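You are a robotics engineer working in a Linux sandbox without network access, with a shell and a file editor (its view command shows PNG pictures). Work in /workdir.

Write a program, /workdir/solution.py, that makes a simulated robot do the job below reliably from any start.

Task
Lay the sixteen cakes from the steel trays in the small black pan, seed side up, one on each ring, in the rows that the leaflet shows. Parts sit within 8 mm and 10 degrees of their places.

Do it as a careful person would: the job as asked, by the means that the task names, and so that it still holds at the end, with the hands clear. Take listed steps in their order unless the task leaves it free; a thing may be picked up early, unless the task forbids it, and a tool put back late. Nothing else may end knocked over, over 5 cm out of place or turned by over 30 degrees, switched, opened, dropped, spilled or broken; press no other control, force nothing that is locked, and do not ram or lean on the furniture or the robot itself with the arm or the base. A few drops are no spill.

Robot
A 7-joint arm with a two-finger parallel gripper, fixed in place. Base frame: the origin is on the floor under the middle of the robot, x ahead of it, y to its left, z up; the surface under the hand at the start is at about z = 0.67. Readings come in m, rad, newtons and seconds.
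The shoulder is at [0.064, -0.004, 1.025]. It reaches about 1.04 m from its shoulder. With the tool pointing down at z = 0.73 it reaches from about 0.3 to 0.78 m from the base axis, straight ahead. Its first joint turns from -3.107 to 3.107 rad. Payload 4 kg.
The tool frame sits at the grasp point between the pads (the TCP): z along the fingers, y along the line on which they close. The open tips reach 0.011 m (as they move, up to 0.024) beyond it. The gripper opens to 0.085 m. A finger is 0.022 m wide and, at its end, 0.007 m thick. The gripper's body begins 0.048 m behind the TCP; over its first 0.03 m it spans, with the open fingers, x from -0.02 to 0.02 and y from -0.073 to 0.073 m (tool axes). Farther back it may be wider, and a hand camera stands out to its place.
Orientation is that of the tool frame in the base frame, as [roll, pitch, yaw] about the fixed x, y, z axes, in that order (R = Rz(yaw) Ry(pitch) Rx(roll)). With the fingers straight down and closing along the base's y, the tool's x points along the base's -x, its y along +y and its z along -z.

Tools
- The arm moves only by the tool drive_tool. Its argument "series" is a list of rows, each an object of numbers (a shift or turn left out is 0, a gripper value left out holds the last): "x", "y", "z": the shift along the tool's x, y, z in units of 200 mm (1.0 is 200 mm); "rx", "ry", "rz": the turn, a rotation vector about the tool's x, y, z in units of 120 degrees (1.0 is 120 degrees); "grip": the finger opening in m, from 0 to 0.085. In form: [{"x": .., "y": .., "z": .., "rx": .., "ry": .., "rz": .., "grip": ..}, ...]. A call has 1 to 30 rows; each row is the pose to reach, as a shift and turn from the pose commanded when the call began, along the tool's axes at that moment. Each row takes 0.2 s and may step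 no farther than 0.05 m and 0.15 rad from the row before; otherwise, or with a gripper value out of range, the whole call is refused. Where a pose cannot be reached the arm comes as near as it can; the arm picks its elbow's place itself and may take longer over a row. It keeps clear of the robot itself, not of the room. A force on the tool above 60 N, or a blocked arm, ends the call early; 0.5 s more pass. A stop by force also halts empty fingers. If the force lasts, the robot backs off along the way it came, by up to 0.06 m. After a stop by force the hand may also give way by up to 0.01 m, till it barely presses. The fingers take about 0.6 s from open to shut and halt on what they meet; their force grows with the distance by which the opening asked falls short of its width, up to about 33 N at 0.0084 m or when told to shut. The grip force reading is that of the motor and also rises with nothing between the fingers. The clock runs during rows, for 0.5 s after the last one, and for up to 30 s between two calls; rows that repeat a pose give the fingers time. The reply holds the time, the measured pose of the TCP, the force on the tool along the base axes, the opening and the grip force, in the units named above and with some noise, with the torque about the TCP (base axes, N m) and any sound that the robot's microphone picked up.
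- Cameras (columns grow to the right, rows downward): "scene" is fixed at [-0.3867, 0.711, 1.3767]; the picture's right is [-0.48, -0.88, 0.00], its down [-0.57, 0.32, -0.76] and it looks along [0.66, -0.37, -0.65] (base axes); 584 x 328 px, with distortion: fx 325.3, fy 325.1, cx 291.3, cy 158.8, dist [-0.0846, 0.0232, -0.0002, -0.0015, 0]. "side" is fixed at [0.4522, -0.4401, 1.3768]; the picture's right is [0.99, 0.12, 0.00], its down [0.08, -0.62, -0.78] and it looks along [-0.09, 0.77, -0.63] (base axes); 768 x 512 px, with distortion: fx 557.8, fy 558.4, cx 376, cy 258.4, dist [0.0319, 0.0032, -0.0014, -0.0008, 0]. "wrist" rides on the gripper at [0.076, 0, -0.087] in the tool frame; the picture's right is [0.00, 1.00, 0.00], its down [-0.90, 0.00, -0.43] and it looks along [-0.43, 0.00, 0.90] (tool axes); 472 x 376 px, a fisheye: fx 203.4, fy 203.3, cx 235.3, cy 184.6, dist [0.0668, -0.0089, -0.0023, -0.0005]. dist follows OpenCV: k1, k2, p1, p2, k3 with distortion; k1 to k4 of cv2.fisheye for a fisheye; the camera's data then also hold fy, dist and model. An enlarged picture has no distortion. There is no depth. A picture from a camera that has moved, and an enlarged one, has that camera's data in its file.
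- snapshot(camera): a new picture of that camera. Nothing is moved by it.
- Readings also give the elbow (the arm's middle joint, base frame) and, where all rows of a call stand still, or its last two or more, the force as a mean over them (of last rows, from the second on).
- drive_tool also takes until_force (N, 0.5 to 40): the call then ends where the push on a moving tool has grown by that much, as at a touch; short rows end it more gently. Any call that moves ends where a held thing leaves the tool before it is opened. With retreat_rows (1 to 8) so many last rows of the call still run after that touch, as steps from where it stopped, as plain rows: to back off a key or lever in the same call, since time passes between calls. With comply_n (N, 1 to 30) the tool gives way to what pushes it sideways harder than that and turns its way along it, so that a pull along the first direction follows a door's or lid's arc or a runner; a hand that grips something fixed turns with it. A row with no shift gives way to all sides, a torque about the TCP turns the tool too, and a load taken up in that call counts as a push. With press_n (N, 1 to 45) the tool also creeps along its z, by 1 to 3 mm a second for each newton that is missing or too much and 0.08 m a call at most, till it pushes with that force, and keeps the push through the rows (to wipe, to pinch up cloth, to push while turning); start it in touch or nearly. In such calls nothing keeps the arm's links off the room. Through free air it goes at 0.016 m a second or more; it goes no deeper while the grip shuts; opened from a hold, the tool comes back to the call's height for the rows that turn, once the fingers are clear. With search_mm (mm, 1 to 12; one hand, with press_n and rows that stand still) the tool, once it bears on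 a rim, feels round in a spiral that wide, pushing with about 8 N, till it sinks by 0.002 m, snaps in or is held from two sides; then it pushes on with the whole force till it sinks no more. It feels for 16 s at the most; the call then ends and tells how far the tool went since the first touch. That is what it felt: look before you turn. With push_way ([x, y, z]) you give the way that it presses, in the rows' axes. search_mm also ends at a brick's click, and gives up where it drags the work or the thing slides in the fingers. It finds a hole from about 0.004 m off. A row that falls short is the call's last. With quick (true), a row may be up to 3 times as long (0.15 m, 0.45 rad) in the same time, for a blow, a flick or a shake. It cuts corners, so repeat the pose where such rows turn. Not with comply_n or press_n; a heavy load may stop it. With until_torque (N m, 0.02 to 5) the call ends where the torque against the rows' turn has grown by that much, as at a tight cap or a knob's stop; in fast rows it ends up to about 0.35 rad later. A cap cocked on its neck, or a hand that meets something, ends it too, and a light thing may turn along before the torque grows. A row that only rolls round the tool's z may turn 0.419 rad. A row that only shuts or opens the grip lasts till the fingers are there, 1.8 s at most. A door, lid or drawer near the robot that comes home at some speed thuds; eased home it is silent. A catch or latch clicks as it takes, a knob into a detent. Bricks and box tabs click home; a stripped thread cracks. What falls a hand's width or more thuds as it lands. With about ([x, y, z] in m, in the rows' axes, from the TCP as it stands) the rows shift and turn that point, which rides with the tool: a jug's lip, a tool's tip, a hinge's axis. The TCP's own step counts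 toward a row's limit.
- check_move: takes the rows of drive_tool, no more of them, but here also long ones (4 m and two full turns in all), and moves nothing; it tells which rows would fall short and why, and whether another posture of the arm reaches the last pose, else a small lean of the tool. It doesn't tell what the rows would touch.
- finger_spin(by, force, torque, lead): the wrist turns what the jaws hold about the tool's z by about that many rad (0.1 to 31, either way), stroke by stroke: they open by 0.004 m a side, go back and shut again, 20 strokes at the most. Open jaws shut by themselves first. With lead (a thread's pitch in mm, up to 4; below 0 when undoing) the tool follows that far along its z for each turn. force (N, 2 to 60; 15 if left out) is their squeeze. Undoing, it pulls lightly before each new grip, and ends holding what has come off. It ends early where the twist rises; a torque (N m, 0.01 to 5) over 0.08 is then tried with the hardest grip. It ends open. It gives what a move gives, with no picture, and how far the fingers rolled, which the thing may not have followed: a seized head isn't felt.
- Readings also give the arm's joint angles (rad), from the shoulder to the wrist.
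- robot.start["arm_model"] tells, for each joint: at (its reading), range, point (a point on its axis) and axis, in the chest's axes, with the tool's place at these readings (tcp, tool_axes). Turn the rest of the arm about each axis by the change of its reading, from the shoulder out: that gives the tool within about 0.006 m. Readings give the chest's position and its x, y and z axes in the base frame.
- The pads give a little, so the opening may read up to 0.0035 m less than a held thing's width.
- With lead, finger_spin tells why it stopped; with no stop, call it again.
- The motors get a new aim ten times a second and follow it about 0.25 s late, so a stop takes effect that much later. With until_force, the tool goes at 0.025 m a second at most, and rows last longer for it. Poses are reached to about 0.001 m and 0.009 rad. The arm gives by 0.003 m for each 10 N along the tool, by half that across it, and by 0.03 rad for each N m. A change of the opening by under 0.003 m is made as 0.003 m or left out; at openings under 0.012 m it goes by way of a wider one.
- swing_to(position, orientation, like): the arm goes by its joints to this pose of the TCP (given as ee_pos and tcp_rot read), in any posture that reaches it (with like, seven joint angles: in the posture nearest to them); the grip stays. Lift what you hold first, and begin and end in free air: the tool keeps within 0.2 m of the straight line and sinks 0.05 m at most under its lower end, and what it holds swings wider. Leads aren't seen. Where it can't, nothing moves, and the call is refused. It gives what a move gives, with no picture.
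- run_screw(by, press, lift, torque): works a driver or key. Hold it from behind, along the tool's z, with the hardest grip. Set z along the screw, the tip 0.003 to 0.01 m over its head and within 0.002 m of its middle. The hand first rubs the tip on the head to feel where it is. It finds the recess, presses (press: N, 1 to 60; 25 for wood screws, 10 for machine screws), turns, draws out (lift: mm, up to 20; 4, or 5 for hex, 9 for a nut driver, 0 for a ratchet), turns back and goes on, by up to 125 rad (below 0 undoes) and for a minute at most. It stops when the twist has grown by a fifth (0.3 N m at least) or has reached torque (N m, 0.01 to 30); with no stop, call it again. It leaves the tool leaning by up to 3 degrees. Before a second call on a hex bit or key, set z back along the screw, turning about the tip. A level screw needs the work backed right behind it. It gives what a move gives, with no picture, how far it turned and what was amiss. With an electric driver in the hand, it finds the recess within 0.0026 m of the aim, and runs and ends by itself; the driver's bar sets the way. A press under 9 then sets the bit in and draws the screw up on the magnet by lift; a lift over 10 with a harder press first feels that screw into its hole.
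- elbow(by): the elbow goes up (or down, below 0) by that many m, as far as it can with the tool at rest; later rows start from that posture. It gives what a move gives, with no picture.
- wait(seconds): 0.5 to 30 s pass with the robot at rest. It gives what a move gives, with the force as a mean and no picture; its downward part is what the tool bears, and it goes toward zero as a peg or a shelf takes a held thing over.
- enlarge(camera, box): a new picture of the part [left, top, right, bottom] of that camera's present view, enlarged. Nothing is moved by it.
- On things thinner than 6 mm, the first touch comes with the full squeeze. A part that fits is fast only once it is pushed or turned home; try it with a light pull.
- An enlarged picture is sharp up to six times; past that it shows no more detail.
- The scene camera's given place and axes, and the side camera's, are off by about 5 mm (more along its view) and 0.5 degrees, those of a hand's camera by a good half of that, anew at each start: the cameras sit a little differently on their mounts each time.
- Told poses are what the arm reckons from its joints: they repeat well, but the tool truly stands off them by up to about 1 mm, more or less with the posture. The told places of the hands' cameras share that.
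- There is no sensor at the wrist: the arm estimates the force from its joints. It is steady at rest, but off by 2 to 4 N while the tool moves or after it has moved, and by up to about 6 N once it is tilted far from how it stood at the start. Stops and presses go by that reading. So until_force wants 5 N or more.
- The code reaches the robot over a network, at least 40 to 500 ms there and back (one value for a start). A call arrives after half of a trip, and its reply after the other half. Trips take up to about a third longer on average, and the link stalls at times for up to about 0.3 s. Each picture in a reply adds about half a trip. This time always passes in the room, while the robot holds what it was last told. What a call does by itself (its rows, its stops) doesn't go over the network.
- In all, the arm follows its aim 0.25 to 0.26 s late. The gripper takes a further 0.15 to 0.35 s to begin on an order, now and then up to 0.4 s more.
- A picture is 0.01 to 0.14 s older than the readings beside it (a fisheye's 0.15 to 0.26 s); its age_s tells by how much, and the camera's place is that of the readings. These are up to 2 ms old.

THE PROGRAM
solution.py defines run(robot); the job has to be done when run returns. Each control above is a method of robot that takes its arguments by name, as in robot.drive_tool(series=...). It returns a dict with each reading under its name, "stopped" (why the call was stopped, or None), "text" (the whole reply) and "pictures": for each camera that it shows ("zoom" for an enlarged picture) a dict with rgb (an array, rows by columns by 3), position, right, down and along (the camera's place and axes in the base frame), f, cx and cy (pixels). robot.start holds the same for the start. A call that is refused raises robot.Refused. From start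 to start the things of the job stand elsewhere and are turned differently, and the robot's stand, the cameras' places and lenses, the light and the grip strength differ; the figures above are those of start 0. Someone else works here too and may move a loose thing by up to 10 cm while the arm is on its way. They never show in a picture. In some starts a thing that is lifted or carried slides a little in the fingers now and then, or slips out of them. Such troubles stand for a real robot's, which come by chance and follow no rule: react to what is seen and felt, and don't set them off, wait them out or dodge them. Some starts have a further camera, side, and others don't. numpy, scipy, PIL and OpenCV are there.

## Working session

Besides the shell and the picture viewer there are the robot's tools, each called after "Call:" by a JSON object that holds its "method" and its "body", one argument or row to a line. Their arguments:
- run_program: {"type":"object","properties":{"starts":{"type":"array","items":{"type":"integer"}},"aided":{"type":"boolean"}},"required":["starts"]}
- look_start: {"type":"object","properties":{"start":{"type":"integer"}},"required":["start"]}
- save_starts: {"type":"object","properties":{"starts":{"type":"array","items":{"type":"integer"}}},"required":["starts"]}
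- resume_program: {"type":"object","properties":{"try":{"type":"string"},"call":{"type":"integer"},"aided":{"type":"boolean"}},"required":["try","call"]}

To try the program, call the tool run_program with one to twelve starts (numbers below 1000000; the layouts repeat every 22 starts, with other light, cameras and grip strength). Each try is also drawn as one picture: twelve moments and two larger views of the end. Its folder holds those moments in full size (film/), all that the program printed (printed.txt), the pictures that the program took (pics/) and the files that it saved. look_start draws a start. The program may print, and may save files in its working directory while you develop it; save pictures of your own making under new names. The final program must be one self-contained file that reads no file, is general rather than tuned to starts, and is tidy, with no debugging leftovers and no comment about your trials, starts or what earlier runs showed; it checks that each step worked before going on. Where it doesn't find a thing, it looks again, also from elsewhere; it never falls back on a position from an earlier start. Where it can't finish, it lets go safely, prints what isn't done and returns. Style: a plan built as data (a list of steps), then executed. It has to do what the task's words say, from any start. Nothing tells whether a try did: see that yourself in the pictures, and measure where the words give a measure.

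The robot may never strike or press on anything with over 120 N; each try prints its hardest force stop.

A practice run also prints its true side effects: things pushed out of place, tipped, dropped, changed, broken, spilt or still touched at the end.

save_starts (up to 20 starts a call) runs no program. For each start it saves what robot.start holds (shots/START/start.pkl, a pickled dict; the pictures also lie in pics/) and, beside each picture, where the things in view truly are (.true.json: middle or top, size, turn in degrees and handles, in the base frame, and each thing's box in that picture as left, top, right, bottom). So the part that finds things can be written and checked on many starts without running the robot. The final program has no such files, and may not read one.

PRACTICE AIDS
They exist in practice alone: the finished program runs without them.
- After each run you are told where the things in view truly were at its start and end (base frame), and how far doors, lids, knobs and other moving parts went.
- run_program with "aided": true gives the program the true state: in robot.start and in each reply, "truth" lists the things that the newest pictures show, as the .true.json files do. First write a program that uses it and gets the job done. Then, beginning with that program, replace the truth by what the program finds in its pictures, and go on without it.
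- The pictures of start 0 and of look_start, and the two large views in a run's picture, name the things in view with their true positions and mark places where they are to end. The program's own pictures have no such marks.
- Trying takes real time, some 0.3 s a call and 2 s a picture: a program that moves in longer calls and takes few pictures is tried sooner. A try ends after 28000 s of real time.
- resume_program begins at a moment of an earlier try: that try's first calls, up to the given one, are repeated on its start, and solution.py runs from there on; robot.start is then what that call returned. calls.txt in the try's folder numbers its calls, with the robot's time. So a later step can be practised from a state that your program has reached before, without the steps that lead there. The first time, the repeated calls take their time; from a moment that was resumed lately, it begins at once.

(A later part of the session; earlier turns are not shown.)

Call:
{"method": "run_program", "body": {
  "starts": [2021,4807,13650,27183,58214,90417,141421,271828,314159,577215,693147,866025]
}}

```text
start 2021: the program ran to its end; ended at 826 s after 381 calls; force stops 0; side effects: none; picture: runs/025_start2021/film.png
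truly, at the start (base frame, m): red stamped cake middle [0.64, -0.038, 0.683], turned -89.0 degrees; red stamped cake middle [0.263, -0.506, 0.683], turned 109.0 degrees; red stamped cake middle [0.294, -0.659, 0.683], turned -172.0 degrees; red stamped cake middle [0.793, -0.079, 0.683], turned -100.0 degrees; black sesame cake middle [0.306, -0.56, 0.683], turned 64.0 degrees; black sesame cake middle [0.593, 0.008, 0.683], turned -125.0 degrees; black sesame cake middle [0.337, -0.711, 0.683], turned 131.0 degrees; black sesame cake middle [0.745, -0.031, 0.683], turned 66.0 degrees; golden sesame cake middle [0.648, 0.064, 0.683], turned 135.0 degrees; golden sesame cake middle [0.25, -0.61, 0.683], turned 121.0 degrees; golden sesame cake middle [0.739, -0.133, 0.683], turned -77.0 degrees; golden sesame cake middle [0.396, -0.661, 0.683], turned -81.0 degrees; golden sesame cake middle [0.203, -0.556, 0.683], turned -143.0 degrees; golden sesame cake middle [0.698, 0.017, 0.683], turned 8.0 degrees; golden sesame cake middle [0.352, -0.61, 0.683], turned 122.0 degrees; golden sesame cake middle [0.691, -0.087, 0.683], turned -45.0 degrees
truly, at the end (base frame, m): red stamped cake middle [0.556, -0.312, 0.683], turned -96.0 degrees; red stamped cake middle [0.496, -0.372, 0.683], turned 178.0 degrees; red stamped cake middle [0.438, -0.431, 0.683], turned -113.0 degrees; red stamped cake middle [0.615, -0.254, 0.683], turned -140.0 degrees; black sesame cake middle [0.45, -0.326, 0.683], turned 113.0 degrees; black sesame cake middle [0.509, -0.266, 0.683], turned 143.0 degrees; black sesame cake middle [0.39, -0.384, 0.683], turned -68.0 degrees; black sesame cake middle [0.567, -0.206, 0.683], turned 99.0 degrees; golden sesame cake middle [0.475, -0.113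, 0.683], turned 135.0 degrees; golden sesame cake middle [0.298, -0.291, 0.683], turned -96.0 degrees; golden sesame cake middle [0.416, -0.172, 0.683], turned 172.0 degrees; golden sesame cake middle [0.344, -0.338, 0.683], turned 93.0 degrees; golden sesame cake middle [0.355, -0.232, 0.683], turned -103.0 degrees; golden sesame cake middle [0.522, -0.159, 0.683], turned -3.0 degrees; golden sesame cake middle [0.403, -0.278, 0.683], turned 172.0 degrees; golden sesame cake middle [0.463, -0.22, 0.683], turned -64.0 degrees
Done: all sixteen cakes lie on their rings, seed side up.

start 4807: the program ran to its end; ended at 766 s after 390 calls; force stops 0; side effects: none; picture: runs/025_start4807/film.png
truly, at the start (base frame, m): red stamped cake middle [0.212, 0.451, 0.683], turned 3.0 degrees; red stamped cake middle [0.657, 0.048, 0.683], turned -165.0 degrees; red stamped cake middle [0.811, 0.068, 0.683], turned -86.0 degrees; red stamped cake middle [0.249, 0.605, 0.683], turned -9.0 degrees; black sesame cake middle [0.713, 0.087, 0.683], turned 149.0 degrees; black sesame cake middle [0.166, 0.403, 0.683], turned -34.0 degrees; black sesame cake middle [0.866, 0.106, 0.683], turned -143.0 degrees; black sesame cake middle [0.202, 0.555, 0.683], turned 158.0 degrees; golden sesame cake middle [0.109, 0.456, 0.683], turned -134.0 degrees; golden sesame cake middle [0.759, 0.028, 0.683], turned -154.0 degrees; golden sesame cake middle [0.304, 0.552, 0.683], turned 14.0 degrees; golden sesame cake middle [0.821, 0.169, 0.683], turned 5.0 degrees; golden sesame cake middle [0.702, -0.015, 0.683], turned -58.0 degrees; golden sesame cake middle [0.156, 0.507, 0.683], turned 99.0 degrees; golden sesame cake middle [0.767, 0.129, 0.683],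 turned -153.0 degrees; golden sesame cake middle [0.259, 0.504, 0.683], turned 46.0 degrees
truly, at the end (base frame, m): red stamped cake middle [0.489, 0.379, 0.683], turned 2.0 degrees; red stamped cake middle [0.548, 0.32, 0.683], turned -95.0 degrees; red stamped cake middle [0.607, 0.26, 0.683], turned -36.0 degrees; red stamped cake middle [0.43, 0.44, 0.683], turned -19.0 degrees; black sesame cake middle [0.503, 0.273, 0.683], turned -171.0 degrees; black sesame cake middle [0.443, 0.332, 0.683], turned 60.0 degrees; black sesame cake middle [0.561, 0.213, 0.683], turned 77.0 degrees; black sesame cake middle [0.383, 0.392, 0.683], turned 147.0 degrees; golden sesame cake middle [0.29, 0.298, 0.683], turned -172.0 degrees; golden sesame cake middle [0.468, 0.12, 0.683], turned -13.0 degrees; golden sesame cake middle [0.349, 0.239, 0.683], turned 54.0 degrees; golden sesame cake middle [0.515, 0.167, 0.683], turned 171.0 degrees; golden sesame cake middle [0.409, 0.18, 0.683], turned -68.0 degrees; golden sesame cake middle [0.336, 0.345, 0.683], turned 70.0 degrees; golden sesame cake middle [0.455, 0.226, 0.683], turned -23.0 degrees; golden sesame cake middle [0.396, 0.285, 0.683], turned 7.0 degrees
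Done: all sixteen cakes lie on their rings, seed side up.

start 13650: the program ran to its end; ended at 974 s after 542 calls; force stops 0; side effects: none; picture: runs/025_start13650/film.png
truly, at the start (base frame, m): red stamped cake middle [0.147, 0.527, 0.683], turned 3.0 degrees; red stamped cake middle [0.626, 0.122, 0.683], turned -150.0 degrees; red stamped cake middle [0.769, 0.181, 0.683], turned -71.0 degrees; red stamped cake middle [0.184, 0.681, 0.683], turned -8.0 degrees; black sesame cake middle [0.67, 0.174, 0.683], turned 165.0 degrees; black sesame cake middle [0.101, 0.479, 0.683], turned -33.0 degrees; black sesame cake middle [0.812, 0.233, 0.683], turned -128.0 degrees; black sesame cake middle [0.137, 0.631, 0.683], turned 158.0 degrees; golden sesame cake middle [0.044, 0.532, 0.683], turned -134.0 degrees; golden sesame cake middle [0.73, 0.129, 0.683], turned -138.0 degrees; golden sesame cake middle [0.239, 0.628, 0.683], turned 14.0 degrees; golden sesame cake middle [0.752, 0.282, 0.683], turned 20.0 degrees; golden sesame cake middle [0.686, 0.073, 0.683], turned -42.0 degrees; golden sesame cake middle [0.091, 0.583, 0.683], turned 99.0 degrees; golden sesame cake middle [0.711, 0.228, 0.683], turned -138.0 degrees; golden sesame cake middle [0.194, 0.58, 0.683], turned 46.0 degrees
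truly, at the end (base frame, m): red stamped cake middle [0.418, 0.451, 0.683], turned -6.0 degrees; red stamped cake middle [0.478, 0.39, 0.683], turned -92.0 degrees; red stamped cake middle [0.537, 0.331, 0.683], turned -10.0 degrees; red stamped cake middle [0.359, 0.51, 0.683], turned -18.0 degrees; black sesame cake middle [0.432, 0.344, 0.683], turned -167.0 degrees; black sesame cake middle [0.371, 0.403, 0.683], turned -70.0 degrees; black sesame cake middle [0.491, 0.284, 0.683], turned 120.0 degrees; black sesame cake middle [0.311, 0.464, 0.683], turned -147.0 degrees; golden sesame cake middle [0.219, 0.369, 0.683], turned -153.0 degrees; golden sesame cake middle [0.443, 0.238, 0.683], turned 177.0 degrees; golden sesame cake middle [0.279, 0.311, 0.683], turned -108.0 degrees; golden sesame cake middle [0.397, 0.192, 0.683], turned -109.0 degrees; golden sesame cake middle [0.338, 0.25, 0.683], turned -11.0 degrees; golden sesame cake middle [0.264, 0.415, 0.683], turned 78.0 degrees; golden sesame cake middle [0.385, 0.298, 0.683], turned -107.0 degrees; golden sesame cake middle [0.324, 0.356, 0.683], turned 20.0 degrees
Done: all sixteen cakes lie on their rings, seed side up.

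start 27183: the program ran to its end; ended at 714 s after 378 calls; force stops 0; side effects: none; picture: runs/025_start27183/film.png
truly, at the start (base frame, m): red stamped cake middle [0.069, 0.599, 0.683], turned 0.0 degrees; red stamped cake middle [0.501, 0.122, 0.683], turned -155.0 degrees; red stamped cake middle [0.65, 0.169, 0.683], turned -75.0 degrees; red stamped cake middle [0.114, 0.752, 0.683], turned -11.0 degrees; black sesame cake middle [0.55, 0.171, 0.683], turned 160.0 degrees; black sesame cake middle [0.021, 0.553, 0.683], turned -36.0 degrees; black sesame cake middle [0.697, 0.218, 0.683], turned -132.0 degrees; black sesame cake middle [0.064, 0.704, 0.683], turned 155.0 degrees; golden sesame cake middle [-0.034, 0.61, 0.683], turned -137.0 degrees; golden sesame cake middle [0.606, 0.12, 0.683], turned -143.0 degrees; golden sesame cake middle [0.166, 0.696, 0.683], turned 11.0 degrees; golden sesame cake middle [0.641, 0.271, 0.683], turned 15.0 degrees; golden sesame cake middle [0.558, 0.068, 0.683], turned -47.0 degrees; golden sesame cake middle [0.015, 0.658, 0.683], turned 96.0 degrees; golden sesame cake middle [0.595, 0.221, 0.683], turned -142.0 degrees; golden sesame cake middle [0.118, 0.649, 0.683], turned 43.0 degrees
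truly, at the end (base frame, m): red stamped cake middle [0.348, 0.52, 0.683], turned -10.0 degrees; red stamped cake middle [0.407, 0.46, 0.683], turned -95.0 degrees; red stamped cake middle [0.467, 0.402, 0.683], turned -15.0 degrees; red stamped cake middle [0.289, 0.58, 0.683], turned -22.0 degrees; black sesame cake middle [0.36, 0.414, 0.683], turned -159.0 degrees; black sesame cake middle [0.301, 0.473, 0.683], turned -120.0 degrees; black sesame cake middle [0.42, 0.355, 0.683], turned -93.0 degrees; black sesame cake middle [0.241, 0.533, 0.683], turned 153.0 degrees; golden sesame cake middle [0.149, 0.439, 0.683], turned -137.0 degrees; golden sesame cake middle [0.374, 0.307, 0.683], turned 142.0 degrees; golden sesame cake middle [0.209, 0.38, 0.683], turned -104.0 degrees; golden sesame cake middle [0.327, 0.261, 0.683], turned -72.0 degrees; golden sesame cake middle [0.267, 0.32, 0.683], turned -7.0 degrees; golden sesame cake middle [0.195, 0.486, 0.683], turned 86.0 degrees; golden sesame cake middle [0.314, 0.366, 0.683], turned -91.0 degrees; golden sesame cake middle [0.254, 0.426, 0.683], turned 23.0 degrees
Done: all sixteen cakes lie on their rings, seed side up.

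start 58214: the program ran to its end; ended at 916 s after 500 calls; force stops 0; side effects: none; picture: runs/025_start58214/film.png
truly, at the start (base frame, m): red stamped cake middle [0.198, 0.584, 0.683], turned 1.0 degrees; red stamped cake middle [0.588, 0.096, 0.683], turned -150.0 degrees; red stamped cake middle [0.731, 0.156, 0.683], turned -70.0 degrees; red stamped cake middle [0.24, 0.738, 0.683], turned -10.0 degrees; black sesame cake middle [0.632, 0.149, 0.683], turned 165.0 degrees; black sesame cake middle [0.151, 0.538, 0.683], turned -35.0 degrees; black sesame cake middle [0.773, 0.209, 0.683], turned -127.0 degrees; black sesame cake middle [0.191, 0.689, 0.683], turned 156.0 degrees; golden sesame cake middle [0.095, 0.593, 0.683], turned -135.0 degrees; golden sesame cake middle [0.692, 0.104, 0.683], turned -138.0 degrees; golden sesame cake middle [0.293, 0.683, 0.683], turned 12.0 degrees; golden sesame cake middle [0.713, 0.257, 0.683], turned 20.0 degrees; golden sesame cake middle [0.649, 0.047, 0.683], turned -42.0 degrees; golden sesame cake middle [0.143, 0.642, 0.683], turned 97.0 degrees; golden sesame cake middle [0.672, 0.203, 0.683], turned -137.0 degrees; golden sesame cake middle [0.247, 0.636, 0.683], turned 44.0 degrees
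truly, at the end (base frame, m): red stamped cake middle [0.454, 0.485, 0.683], turned -1.0 degrees; red stamped cake middle [0.514, 0.426, 0.683], turned -91.0 degrees; red stamped cake middle [0.572, 0.366, 0.683], turned -10.0 degrees; red stamped cake middle [0.394, 0.545, 0.683], turned -26.0 degrees; black sesame cake middle [0.467, 0.378, 0.683], turned -167.0 degrees; black sesame cake middle [0.407, 0.438, 0.683], turned 44.0 degrees; black sesame cake middle [0.525, 0.319, 0.683], turned -59.0 degrees; black sesame cake middle [0.348, 0.498, 0.683], turned 30.0 degrees; golden sesame cake middle [0.254, 0.404, 0.683], turned -147.0 degrees; golden sesame cake middle [0.48, 0.272, 0.683], turned 180.0 degrees; golden sesame cake middle [0.314, 0.345, 0.683], turned -115.0 degrees; golden sesame cake middle [0.433, 0.225, 0.683], turned -26.0 degrees; golden sesame cake middle [0.374, 0.285, 0.683], turned -11.0 degrees; golden sesame cake middle [0.301, 0.451, 0.683], turned 77.0 degrees; golden sesame cake middle [0.42, 0.332, 0.683], turned -106.0 degrees; golden sesame cake middle [0.361, 0.392, 0.683], turned 15.0 degrees
Done: all sixteen cakes lie on their rings, seed side up.

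start 90417: the program ran to its end; ended at 763 s after 439 calls; force stops 0; side effects: none; picture: runs/025_start90417/film.png
truly, at the start (base frame, m): red stamped cake middle [0.64, -0.038, 0.683], turned -89.0 degrees; red stamped cake middle [0.263, -0.506, 0.683], turned 109.0 degrees; red stamped cake middle [0.294, -0.659, 0.683], turned -172.0 degrees; red stamped cake middle [0.793, -0.079, 0.683], turned -100.0 degrees; black sesame cake middle [0.306, -0.56, 0.683], turned 64.0 degrees; black sesame cake middle [0.593, 0.008, 0.683], turned -125.0 degrees; black sesame cake middle [0.337, -0.711, 0.683], turned 131.0 degrees; black sesame cake middle [0.745, -0.031, 0.683], turned 66.0 degrees; golden sesame cake middle [0.648, 0.064, 0.683], turned 135.0 degrees; golden sesame cake middle [0.25, -0.61, 0.683], turned 121.0 degrees; golden sesame cake middle [0.739, -0.133, 0.683], turned -77.0 degrees; golden sesame cake middle [0.396, -0.661, 0.683], turned -81.0 degrees; golden sesame cake middle [0.203, -0.556, 0.683], turned -143.0 degrees; golden sesame cake middle [0.698, 0.017, 0.683], turned 8.0 degrees; golden sesame cake middle [0.352, -0.61, 0.683], turned 122.0 degrees; golden sesame cake middle [0.691, -0.087, 0.683], turned -45.0 degrees
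truly, at the end (base frame, m): red stamped cake middle [0.555, -0.313, 0.683], turned -98.0 degrees; red stamped cake middle [0.495, -0.373, 0.683], turned 178.0 degrees; red stamped cake middle [0.437, -0.432, 0.683], turned -112.0 degrees; red stamped cake middle [0.615, -0.253, 0.683], turned -151.0 degrees; black sesame cake middle [0.449, -0.325, 0.683], turned 102.0 degrees; black sesame cake middle [0.509, -0.266, 0.683], turned 156.0 degrees; black sesame cake middle [0.39, -0.385, 0.683], turned 2.0 degrees; black sesame cake middle [0.571, -0.208, 0.683], turned 98.0 degrees; golden sesame cake middle [0.475, -0.113, 0.683], turned 133.0 degrees; golden sesame cake middle [0.296, -0.292, 0.683], turned -84.0 degrees; golden sesame cake middle [0.415, -0.173, 0.683], turned 169.0 degrees; golden sesame cake middle [0.343, -0.338, 0.683], turned -66.0 degrees; golden sesame cake middle [0.355, -0.232, 0.683], turned -103.0 degrees; golden sesame cake middle [0.521, -0.161, 0.683], turned -3.0 degrees; golden sesame cake middle [0.402, -0.28, 0.683], turned 171.0 degrees; golden sesame cake middle [0.462, -0.22, 0.683], turned -65.0 degrees
Done: all sixteen cakes lie on their rings, seed side up.

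start 141421: the program ran to its end; ended at 715 s after 383 calls; force stops 0; side effects: none; picture: runs/025_start141421/film.png
truly, at the start (base frame, m): red stamped cake middle [0.227, 0.475, 0.683], turned -3.0 degrees; red stamped cake middle [0.675, 0.037, 0.683], turned -149.0 degrees; red stamped cake middle [0.817, 0.099, 0.683], turned -70.0 degrees; red stamped cake middle [0.279, 0.625, 0.683], turned -14.0 degrees; black sesame cake middle [0.718, 0.09, 0.683], turned 166.0 degrees; black sesame cake middle [0.177, 0.432, 0.683], turned -39.0 degrees; black sesame cake middle [0.859, 0.152, 0.683], turned -127.0 degrees; black sesame cake middle [0.228, 0.58, 0.683], turned 152.0 degrees; golden sesame cake middle [0.126, 0.49, 0.683], turned -139.0 degrees; golden sesame cake middle [0.779, 0.046, 0.683], turned -137.0 degrees; golden sesame cake middle [0.329, 0.567, 0.683], turned 9.0 degrees; golden sesame cake middle [0.798, 0.2, 0.683], turned 21.0 degrees; golden sesame cake middle [0.737, -0.011, 0.683], turned -41.0 degrees; golden sesame cake middle [0.177, 0.537, 0.683], turned 94.0 degrees; golden sesame cake middle [0.758, 0.145, 0.683], turned -136.0 degrees; golden sesame cake middle [0.279, 0.523, 0.683], turned 40.0 degrees
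truly, at the end (base frame, m): red stamped cake middle [0.489, 0.38, 0.683], turned -3.0 degrees; red stamped cake middle [0.548, 0.32, 0.683], turned -79.0 degrees; red stamped cake middle [0.608, 0.261, 0.683], turned -30.0 degrees; red stamped cake middle [0.43, 0.438, 0.683], turned -25.0 degrees; black sesame cake middle [0.502, 0.273, 0.683], turned -176.0 degrees; black sesame cake middle [0.442, 0.331, 0.683], turned -104.0 degrees; black sesame cake middle [0.561, 0.214, 0.683], turned 123.0 degrees; black sesame cake middle [0.383, 0.391, 0.683], turned 166.0 degrees; golden sesame cake middle [0.29, 0.298, 0.683], turned -169.0 degrees; golden sesame cake middle [0.515, 0.166, 0.683], turned -17.0 degrees; golden sesame cake middle [0.349, 0.238, 0.683], turned -134.0 degrees; golden sesame cake middle [0.468, 0.119, 0.683], turned -69.0 degrees; golden sesame cake middle [0.409, 0.18, 0.683], turned -101.0 degrees; golden sesame cake middle [0.336, 0.346, 0.683], turned 63.0 degrees; golden sesame cake middle [0.456, 0.226, 0.683], turned -17.0 degrees; golden sesame cake middle [0.395, 0.286, 0.683], turned 11.0 degrees
Done: all sixteen cakes lie on their rings, seed side up.

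start 271828: the program ran to its end; ended at 930 s after 394 calls; force stops 0; side effects: none; picture: runs/025_start271828/film.png
truly, at the start (base frame, m): red stamped cake middle [0.235, 0.471, 0.683], turned 3.0 degrees; red stamped cake middle [0.653, -0.022, 0.683], turned -146.0 degrees; red stamped cake middle [0.792, 0.047, 0.683], turned -67.0 degrees; red stamped cake middle [0.271, 0.626, 0.683], turned -8.0 degrees; black sesame cake middle [0.694, 0.033, 0.683], turned 169.0 degrees; black sesame cake middle [0.189, 0.423, 0.683], turned -33.0 degrees; black sesame cake middle [0.832, 0.102, 0.683], turned -124.0 degrees; black sesame cake middle [0.225, 0.576, 0.683], turned 158.0 degrees; golden sesame cake middle [0.132, 0.476, 0.683], turned -133.0 degrees; golden sesame cake middle [0.757, -0.008, 0.683], turned -134.0 degrees; golden sesame cake middle [0.326, 0.574, 0.683], turned 14.0 degrees; golden sesame cake middle [0.768, 0.147, 0.683], turned 24.0 degrees; golden sesame cake middle [0.717, -0.067, 0.683], turned -38.0 degrees; golden sesame cake middle [0.178, 0.528, 0.683], turned 99.0 degrees; golden sesame cake middle [0.73, 0.09, 0.683], turned -133.0 degrees; golden sesame cake middle [0.282, 0.524, 0.683], turned 46.0 degrees
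truly, at the end (base frame, m): red stamped cake middle [0.489, 0.379, 0.683], turned 13.0 degrees; red stamped cake middle [0.548, 0.321, 0.683], turned -87.0 degrees; red stamped cake middle [0.608, 0.26, 0.683], turned -26.0 degrees; red stamped cake middle [0.429, 0.438, 0.683], turned -22.0 degrees; black sesame cake middle [0.502, 0.273, 0.683], turned -142.0 degrees; black sesame cake middle [0.442, 0.332, 0.683], turned 76.0 degrees; black sesame cake middle [0.561, 0.214, 0.683], turned 126.0 degrees; black sesame cake middle [0.382, 0.392, 0.683], turned 148.0 degrees; golden sesame cake middle [0.29, 0.299, 0.683], turned -173.0 degrees; golden sesame cake middle [0.468, 0.121, 0.683], turned -103.0 degrees; golden sesame cake middle [0.348, 0.239, 0.683], turned -126.0 degrees; golden sesame cake middle [0.514, 0.167, 0.683], turned 161.0 degrees; golden sesame cake middle [0.409, 0.181, 0.683], turned -69.0 degrees; golden sesame cake middle [0.337, 0.346, 0.683], turned 70.0 degrees; golden sesame cake middle [0.455, 0.226, 0.683], turned -123.0 degrees; golden sesame cake middle [0.395, 0.286, 0.683], turned 6.0 degrees
lay_on_ring failed: a cake isn't seen where it should be
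Done: all sixteen cakes lie on their rings, seed side up.

start 314159: the program ran to its end; ended at 757 s after 406 calls; force stops 0; side effects: none; picture: runs/025_start314159/film.png
truly, at the start (base frame, m): red stamped cake middle [0.235, 0.548, 0.683], turned 1.0 degrees; red stamped cake middle [0.609, 0.05, 0.683], turned -162.0 degrees; red stamped cake middle [0.762, 0.079, 0.683], turned -83.0 degrees; red stamped cake middle [0.278, 0.701, 0.683], turned -11.0 degrees; black sesame cake middle [0.663, 0.093, 0.683], turned 153.0 degrees; black sesame cake middle [0.188, 0.502, 0.683], turned -36.0 degrees; black sesame cake middle [0.815, 0.121, 0.683], turned -140.0 degrees; black sesame cake middle [0.23, 0.653, 0.683], turned 156.0 degrees; golden sesame cake middle [0.133, 0.557, 0.683], turned -136.0 degrees; golden sesame cake middle [0.713, 0.036, 0.683], turned -150.0 degrees; golden sesame cake middle [0.331, 0.646, 0.683], turned 12.0 degrees; golden sesame cake middle [0.766, 0.181, 0.683], turned 8.0 degrees; golden sesame cake middle [0.658, -0.01, 0.683], turned -54.0 degrees; golden sesame cake middle [0.181, 0.607, 0.683], turned 97.0 degrees; golden sesame cake middle [0.714, 0.137, 0.683], turned -149.0 degrees; golden sesame cake middle [0.284, 0.599, 0.683], turned 44.0 degrees
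truly, at the end (base frame, m): red stamped cake middle [0.491, 0.449, 0.683], turned 0.0 degrees; red stamped cake middle [0.549, 0.389, 0.683], turned -93.0 degrees; red stamped cake middle [0.609, 0.33, 0.683], turned -53.0 degrees; red stamped cake middle [0.431, 0.509, 0.683], turned -30.0 degrees; black sesame cake middle [0.503, 0.343, 0.683], turned -178.0 degrees; black sesame cake middle [0.442, 0.401, 0.683], turned -11.0 degrees; black sesame cake middle [0.561, 0.284, 0.683], turned -70.0 degrees; black sesame cake middle [0.383, 0.462, 0.683], turned 134.0 degrees; golden sesame cake middle [0.29, 0.369, 0.683], turned -167.0 degrees; golden sesame cake middle [0.469, 0.19, 0.683], turned -31.0 degrees; golden sesame cake middle [0.35, 0.309, 0.683], turned -120.0 degrees; golden sesame cake middle [0.515, 0.237, 0.683], turned 176.0 degrees; golden sesame cake middle [0.409, 0.249, 0.683], turned -21.0 degrees; golden sesame cake middle [0.336, 0.415, 0.683], turned 75.0 degrees; golden sesame cake middle [0.456, 0.296, 0.683], turned -116.0 degrees; golden sesame cake middle [0.397, 0.356, 0.683], turned 13.0 degrees
Done: all sixteen cakes lie on their rings, seed side up.

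start 577215: the program ran to its end; ended at 787 s after 387 calls; force stops 0; side effects: none; picture: runs/025_start577215/film.png
truly, at the start (base frame, m): red stamped cake middle [0.234, 0.483, 0.683], turned -3.0 degrees; red stamped cake middle [0.65, 0.051, 0.683], turned -170.0 degrees; red stamped cake middle [0.805, 0.058, 0.683], turned -91.0 degrees; red stamped cake middle [0.287, 0.632, 0.683], turned -14.0 degrees; black sesame cake middle [0.709, 0.085, 0.683], turned 145.0 degrees; black sesame cake middle [0.184, 0.439, 0.683], turned -39.0 degrees; black sesame cake middle [0.863, 0.092, 0.683], turned -148.0 degrees; black sesame cake middle [0.235, 0.587, 0.683], turned 152.0 degrees; golden sesame cake middle [0.133, 0.498, 0.683], turned -139.0 degrees; golden sesame cake middle [0.75, 0.022, 0.683], turned -158.0 degrees; golden sesame cake middle [0.336, 0.574, 0.683], turned 8.0 degrees; golden sesame cake middle [0.823, 0.158, 0.683], turned 0.0 degrees; golden sesame cake middle [0.69, -0.016, 0.683], turned -62.0 degrees; golden sesame cake middle [0.184, 0.544, 0.683], turned 93.0 degrees; golden sesame cake middle [0.766, 0.122, 0.683], turned -157.0 degrees; golden sesame cake middle [0.287, 0.53, 0.683], turned 40.0 degrees
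truly, at the end (base frame, m): red stamped cake middle [0.489, 0.38, 0.683], turned 7.0 degrees; red stamped cake middle [0.548, 0.319, 0.683], turned -90.0 degrees; red stamped cake middle [0.608, 0.26, 0.683], turned -46.0 degrees; red stamped cake middle [0.429, 0.438, 0.683], turned -25.0 degrees; black sesame cake middle [0.503, 0.273, 0.683], turned -176.0 degrees; black sesame cake middle [0.383, 0.392, 0.683], turned 87.0 degrees; black sesame cake middle [0.561, 0.214, 0.683], turned 113.0 degrees; black sesame cake middle [0.443, 0.332, 0.683], turned -12.0 degrees; golden sesame cake middle [0.29, 0.298, 0.683], turned -169.0 degrees; golden sesame cake middle [0.515, 0.167, 0.683], turned -75.0 degrees; golden sesame cake middle [0.35, 0.239, 0.683], turned -132.0 degrees; golden sesame cake middle [0.468, 0.119, 0.683], turned -62.0 degrees; golden sesame cake middle [0.41, 0.179, 0.683], turned -31.0 degrees; golden sesame cake middle [0.336, 0.345, 0.683], turned 63.0 degrees; golden sesame cake middle [0.455, 0.226, 0.683], turned -28.0 degrees; golden sesame cake middle [0.395, 0.285, 0.683], turned 11.0 degrees
Done: all sixteen cakes lie on their rings, seed side up.

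start 693147: the program ran to its end; ended at 781 s after 434 calls; force stops 0; side effects: none; picture: runs/025_start693147/film.png
truly, at the start (base frame, m): red stamped cake middle [0.194, 0.508, 0.683], turned 0.0 degrees; red stamped cake middle [0.596, 0.064, 0.683], turned -153.0 degrees; red stamped cake middle [0.743, 0.116, 0.683], turned -74.0 degrees; red stamped cake middle [0.239, 0.661, 0.683], turned -11.0 degrees; black sesame cake middle [0.643, 0.114, 0.683], turned 162.0 degrees; black sesame cake middle [0.147, 0.462, 0.683], turned -36.0 degrees; black sesame cake middle [0.789, 0.165, 0.683], turned -131.0 degrees; black sesame cake middle [0.19, 0.613, 0.683], turned 155.0 degrees; golden sesame cake middle [0.092, 0.518, 0.683], turned -136.0 degrees; golden sesame cake middle [0.701, 0.065, 0.683], turned -141.0 degrees; golden sesame cake middle [0.291, 0.605, 0.683], turned 12.0 degrees; golden sesame cake middle [0.731, 0.217, 0.683], turned 17.0 degrees; golden sesame cake middle [0.654, 0.012, 0.683], turned -45.0 degrees; golden sesame cake middle [0.141, 0.567, 0.683], turned 96.0 degrees; golden sesame cake middle [0.687, 0.166, 0.683], turned -141.0 degrees; golden sesame cake middle [0.244, 0.558, 0.683], turned 43.0 degrees
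truly, at the end (base frame, m): red stamped cake middle [0.453, 0.415, 0.683], turned 0.0 degrees; red stamped cake middle [0.513, 0.356, 0.683], turned -84.0 degrees; red stamped cake middle [0.572, 0.296, 0.683], turned -14.0 degrees; red stamped cake middle [0.393, 0.474, 0.683], turned -26.0 degrees; black sesame cake middle [0.466, 0.309, 0.683], turned -179.0 degrees; black sesame cake middle [0.406, 0.368, 0.683], turned 56.0 degrees; black sesame cake middle [0.525, 0.249, 0.683], turned -61.0 degrees; black sesame cake middle [0.347, 0.427, 0.683], turned 135.0 degrees; golden sesame cake middle [0.253, 0.333, 0.683], turned -157.0 degrees; golden sesame cake middle [0.479, 0.203, 0.683], turned -8.0 degrees; golden sesame cake middle [0.313, 0.275, 0.683], turned -119.0 degrees; golden sesame cake middle [0.432, 0.157, 0.683], turned -66.0 degrees; golden sesame cake middle [0.372, 0.215, 0.683], turned -21.0 degrees; golden sesame cake middle [0.301, 0.381, 0.683], turned 67.0 degrees; golden sesame cake middle [0.42, 0.262, 0.683], turned -120.0 degrees; golden sesame cake middle [0.359, 0.322, 0.683], turned 4.0 degrees
lay_on_ring failed: there is no cake between the fingers
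Done: all sixteen cakes lie on their rings, seed side up.

start 866025: the program ran to its end; ended at 755 s after 423 calls; force stops 0; side effects: none; picture: runs/025_start866025/film.png
truly, at the start (base frame, m): red stamped cake middle [0.238, 0.479, 0.683], turned -1.0 degrees; red stamped cake middle [0.635, 0.013, 0.683], turned -159.0 degrees; red stamped cake middle [0.786, 0.051, 0.683], turned -79.0 degrees; red stamped cake middle [0.284, 0.631, 0.683], turned -12.0 degrees; black sesame cake middle [0.686, 0.059, 0.683], turned 156.0 degrees; black sesame cake middle [0.19, 0.433, 0.683], turned -37.0 degrees; black sesame cake middle [0.836, 0.096, 0.683], turned -136.0 degrees; black sesame cake middle [0.235, 0.584, 0.683], turned 154.0 degrees; golden sesame cake middle [0.136, 0.49, 0.683], turned -137.0 degrees; golden sesame cake middle [0.739, 0.005, 0.683], turned -147.0 degrees; golden sesame cake middle [0.336, 0.575, 0.683], turned 11.0 degrees; golden sesame cake middle [0.784, 0.153, 0.683], turned 11.0 degrees; golden sesame cake middle [0.688, -0.045, 0.683], turned -51.0 degrees; golden sesame cake middle [0.185, 0.538, 0.683], turned 96.0 degrees; golden sesame cake middle [0.735, 0.106, 0.683], turned -146.0 degrees; golden sesame cake middle [0.288, 0.529, 0.683], turned 43.0 degrees
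truly, at the end (base frame, m): red stamped cake middle [0.526, 0.415, 0.683], turned 10.0 degrees; red stamped cake middle [0.585, 0.354, 0.683], turned -93.0 degrees; red stamped cake middle [0.644, 0.295, 0.683], turned -59.0 degrees; red stamped cake middle [0.466, 0.474, 0.683], turned -22.0 degrees; black sesame cake middle [0.537, 0.307, 0.683], turned -174.0 degrees; black sesame cake middle [0.477, 0.367, 0.683], turned -78.0 degrees; black sesame cake middle [0.597, 0.249, 0.683], turned 124.0 degrees; black sesame cake middle [0.419, 0.427, 0.683], turned 157.0 degrees; golden sesame cake middle [0.325, 0.333, 0.683], turned -168.0 degrees; golden sesame cake middle [0.549, 0.201, 0.683], turned -166.0 degrees; golden sesame cake middle [0.383, 0.272, 0.683], turned -43.0 degrees; golden sesame cake middle [0.504, 0.155, 0.683], turned 135.0 degrees; golden sesame cake middle [0.445, 0.214, 0.683], turned -31.0 degrees; golden sesame cake middle [0.373, 0.38, 0.683], turned 75.0 degrees; golden sesame cake middle [0.491, 0.261, 0.683], turned -115.0 degrees; golden sesame cake middle [0.432, 0.321, 0.683], turned 12.0 degrees
lay_on_ring failed: a cake isn't seen where it should be
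looking round failed: a move was stopped in row 11: the arm was blocked (arm near the robot's body); the commanded pose is now the measured one
Done: all sixteen cakes lie on their rings, seed side up.
```

```bash
cd /workdir && md5sum solution.py && ls runs | grep '^025' && ls runs/025_start2021 && ls runs/025_start2021/pics | tail -20 && cat runs/025_start2021/printed.txt | tail -50
```

```text
e18d12ed4186b885891748d2dbfe73e4  solution.py
025_start13650
025_start141421
025_start2021
025_start271828
025_start27183
025_start314159
025_start4807
025_start577215
025_start58214
025_start693147
025_start866025
025_start90417
calls.txt
film
film.png
pics
printed.txt
solution.py
417_zoom.json
417_zoom.png
418_zoom.json
418_zoom.png
419_zoom.json
419_zoom.png
420_zoom.json
420_zoom.png
422_wrist.json
422_wrist.png
423_zoom.json
423_zoom.png
424_zoom.json
424_zoom.png
426_wrist.json
426_wrist.png
427_zoom.json
427_zoom.png
428_zoom.json
428_zoom.png
Done: all sixteen cakes lie on their rings, seed side up.
```

```bash
cd /workdir && cat dev/endv.py; ls dev src; cat dev/build.sh
```

```text
"""montage of the last pan views, rectified: endv.py 'NNN*'"""
from rp import *
import os
ims=[]
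for d in sorted(glob.glob('/workdir/runs/'+sys.argv[1])):
    r=Run(os.path.basename(d)); k=kitchen_of(r)
    # last 4 pan quarter zooms
    z=[n for n in r.pics if r.calls[n]['name']=='enlarge']
    q=[n for n in z if all(m in z for m in range(n-3,n))][-1]
    loc=np.stack(np.meshgrid(np.arange(.145,-.145,-.0008),np.arange(.185,-.185,-.0008),indexing='ij'),-1)
    P=k.pan.to_world(loc,.685); im=np.zeros(P.shape[:2]+(3,),np.uint8); best=np.full(P.shape[:2],9.)
    for n in range(q-3,q+1):
        v=r.view(n); px=v.project(P).astype(np.float32); a=cv2.remap(v.picture['rgb'][...,::-1].copy(),px,None,cv2.INTER_AREA)
        dd=apart(P,v.footprint()[0]); m=(dd<best)&(a.sum(-1)>0); im[m]=a[m]; best[m]=dd[m]
    cv2.putText(im,d.split('start')[-1],(2,16),0,.6,(0,255,0),2); ims.append(im)
    fz=max(np.linalg.norm(c['reply']['ft_force']) for c in r.calls[1:] if 'ft_force' in c.get('reply',{}))
    gf=max(c['reply']['grasp_force'] for c in r.calls[1:] if 'ft_force' in c.get('reply',{}))
    snd=[(n,l) for n,c in enumerate(r.calls) if c for l in re.findall(r'(?i)(?:sound|heard|thud)[^\n]{0,40}',c.get('reply',{}).get('text',''))]
    grips=sum(c['name']=='drive_tool' and c['args']['series'][-1].get('grip',1)<.0525 for c in r.calls[1:])
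    print(os.path.basename(d),'F %.0f gf %.1f'%(fz,gf),'grips',grips,'surveys',r.log.count('make_plan'),'exams',r.log.count('cakes_near'),'elbow z %.2f'%min(c['reply']['elbow'][2] for c in r.calls[1:] if 'elbow' in c.get('reply',{})),'left',r.log.count('left the tool'),snd[:3])
while len(ims)%4: ims.append(0*ims[0])
cv2.imwrite('/workdir/v/a.png',np.vstack([np.hstack(ims[i:i+4]) for i in range(0,len(ims),4)]))
dev:
base.py
build.sh
cal.pkl
ck.py
core.py
d1.py
d10.py
d2.py
d3.py
d4.py
d5.py
d6.py
d7.py
d8.py
d9.py
e1.py
e2.py
e3.py
e4.py
ed.py
endv.py
ex.py
geo.py
gp.py
grips.pkl
hand.py
lg.sh
mont.py
oval.py
overview.py
rp.py
src_017
src_019
src_023
src_025
sv.py
t1.py
t10.py
t11.py
t12.py
t13.py
t14.py
t15.py
t16.py
t17.py
t18.py
t2.py
t3.py
t4.py
t5.py
t6.py
t7.py
t8.py
t9.py
trays.pkl
wd.py
wrap.py
x1.py
x2.py
x3.py
x4.py
x5.py
x6.py
x7.py
x8.py
x9.py

src:
a_head.py
b_view.py
c_cake.py
d_dish.py
e_plan.py
f_arm.py
g_look.py
h_job.py
#!/bin/sh
# build.sh [dev]
cd /workdir && cat src/*.py > dev/core.py && cp dev/core.py solution.py
[ "$1" = dev ] && cat dev/wrap.py >> solution.py
[ -n "$2" ] && cat $2 >> solution.py
python3 -c "import solution" && wc -l solution.py
```

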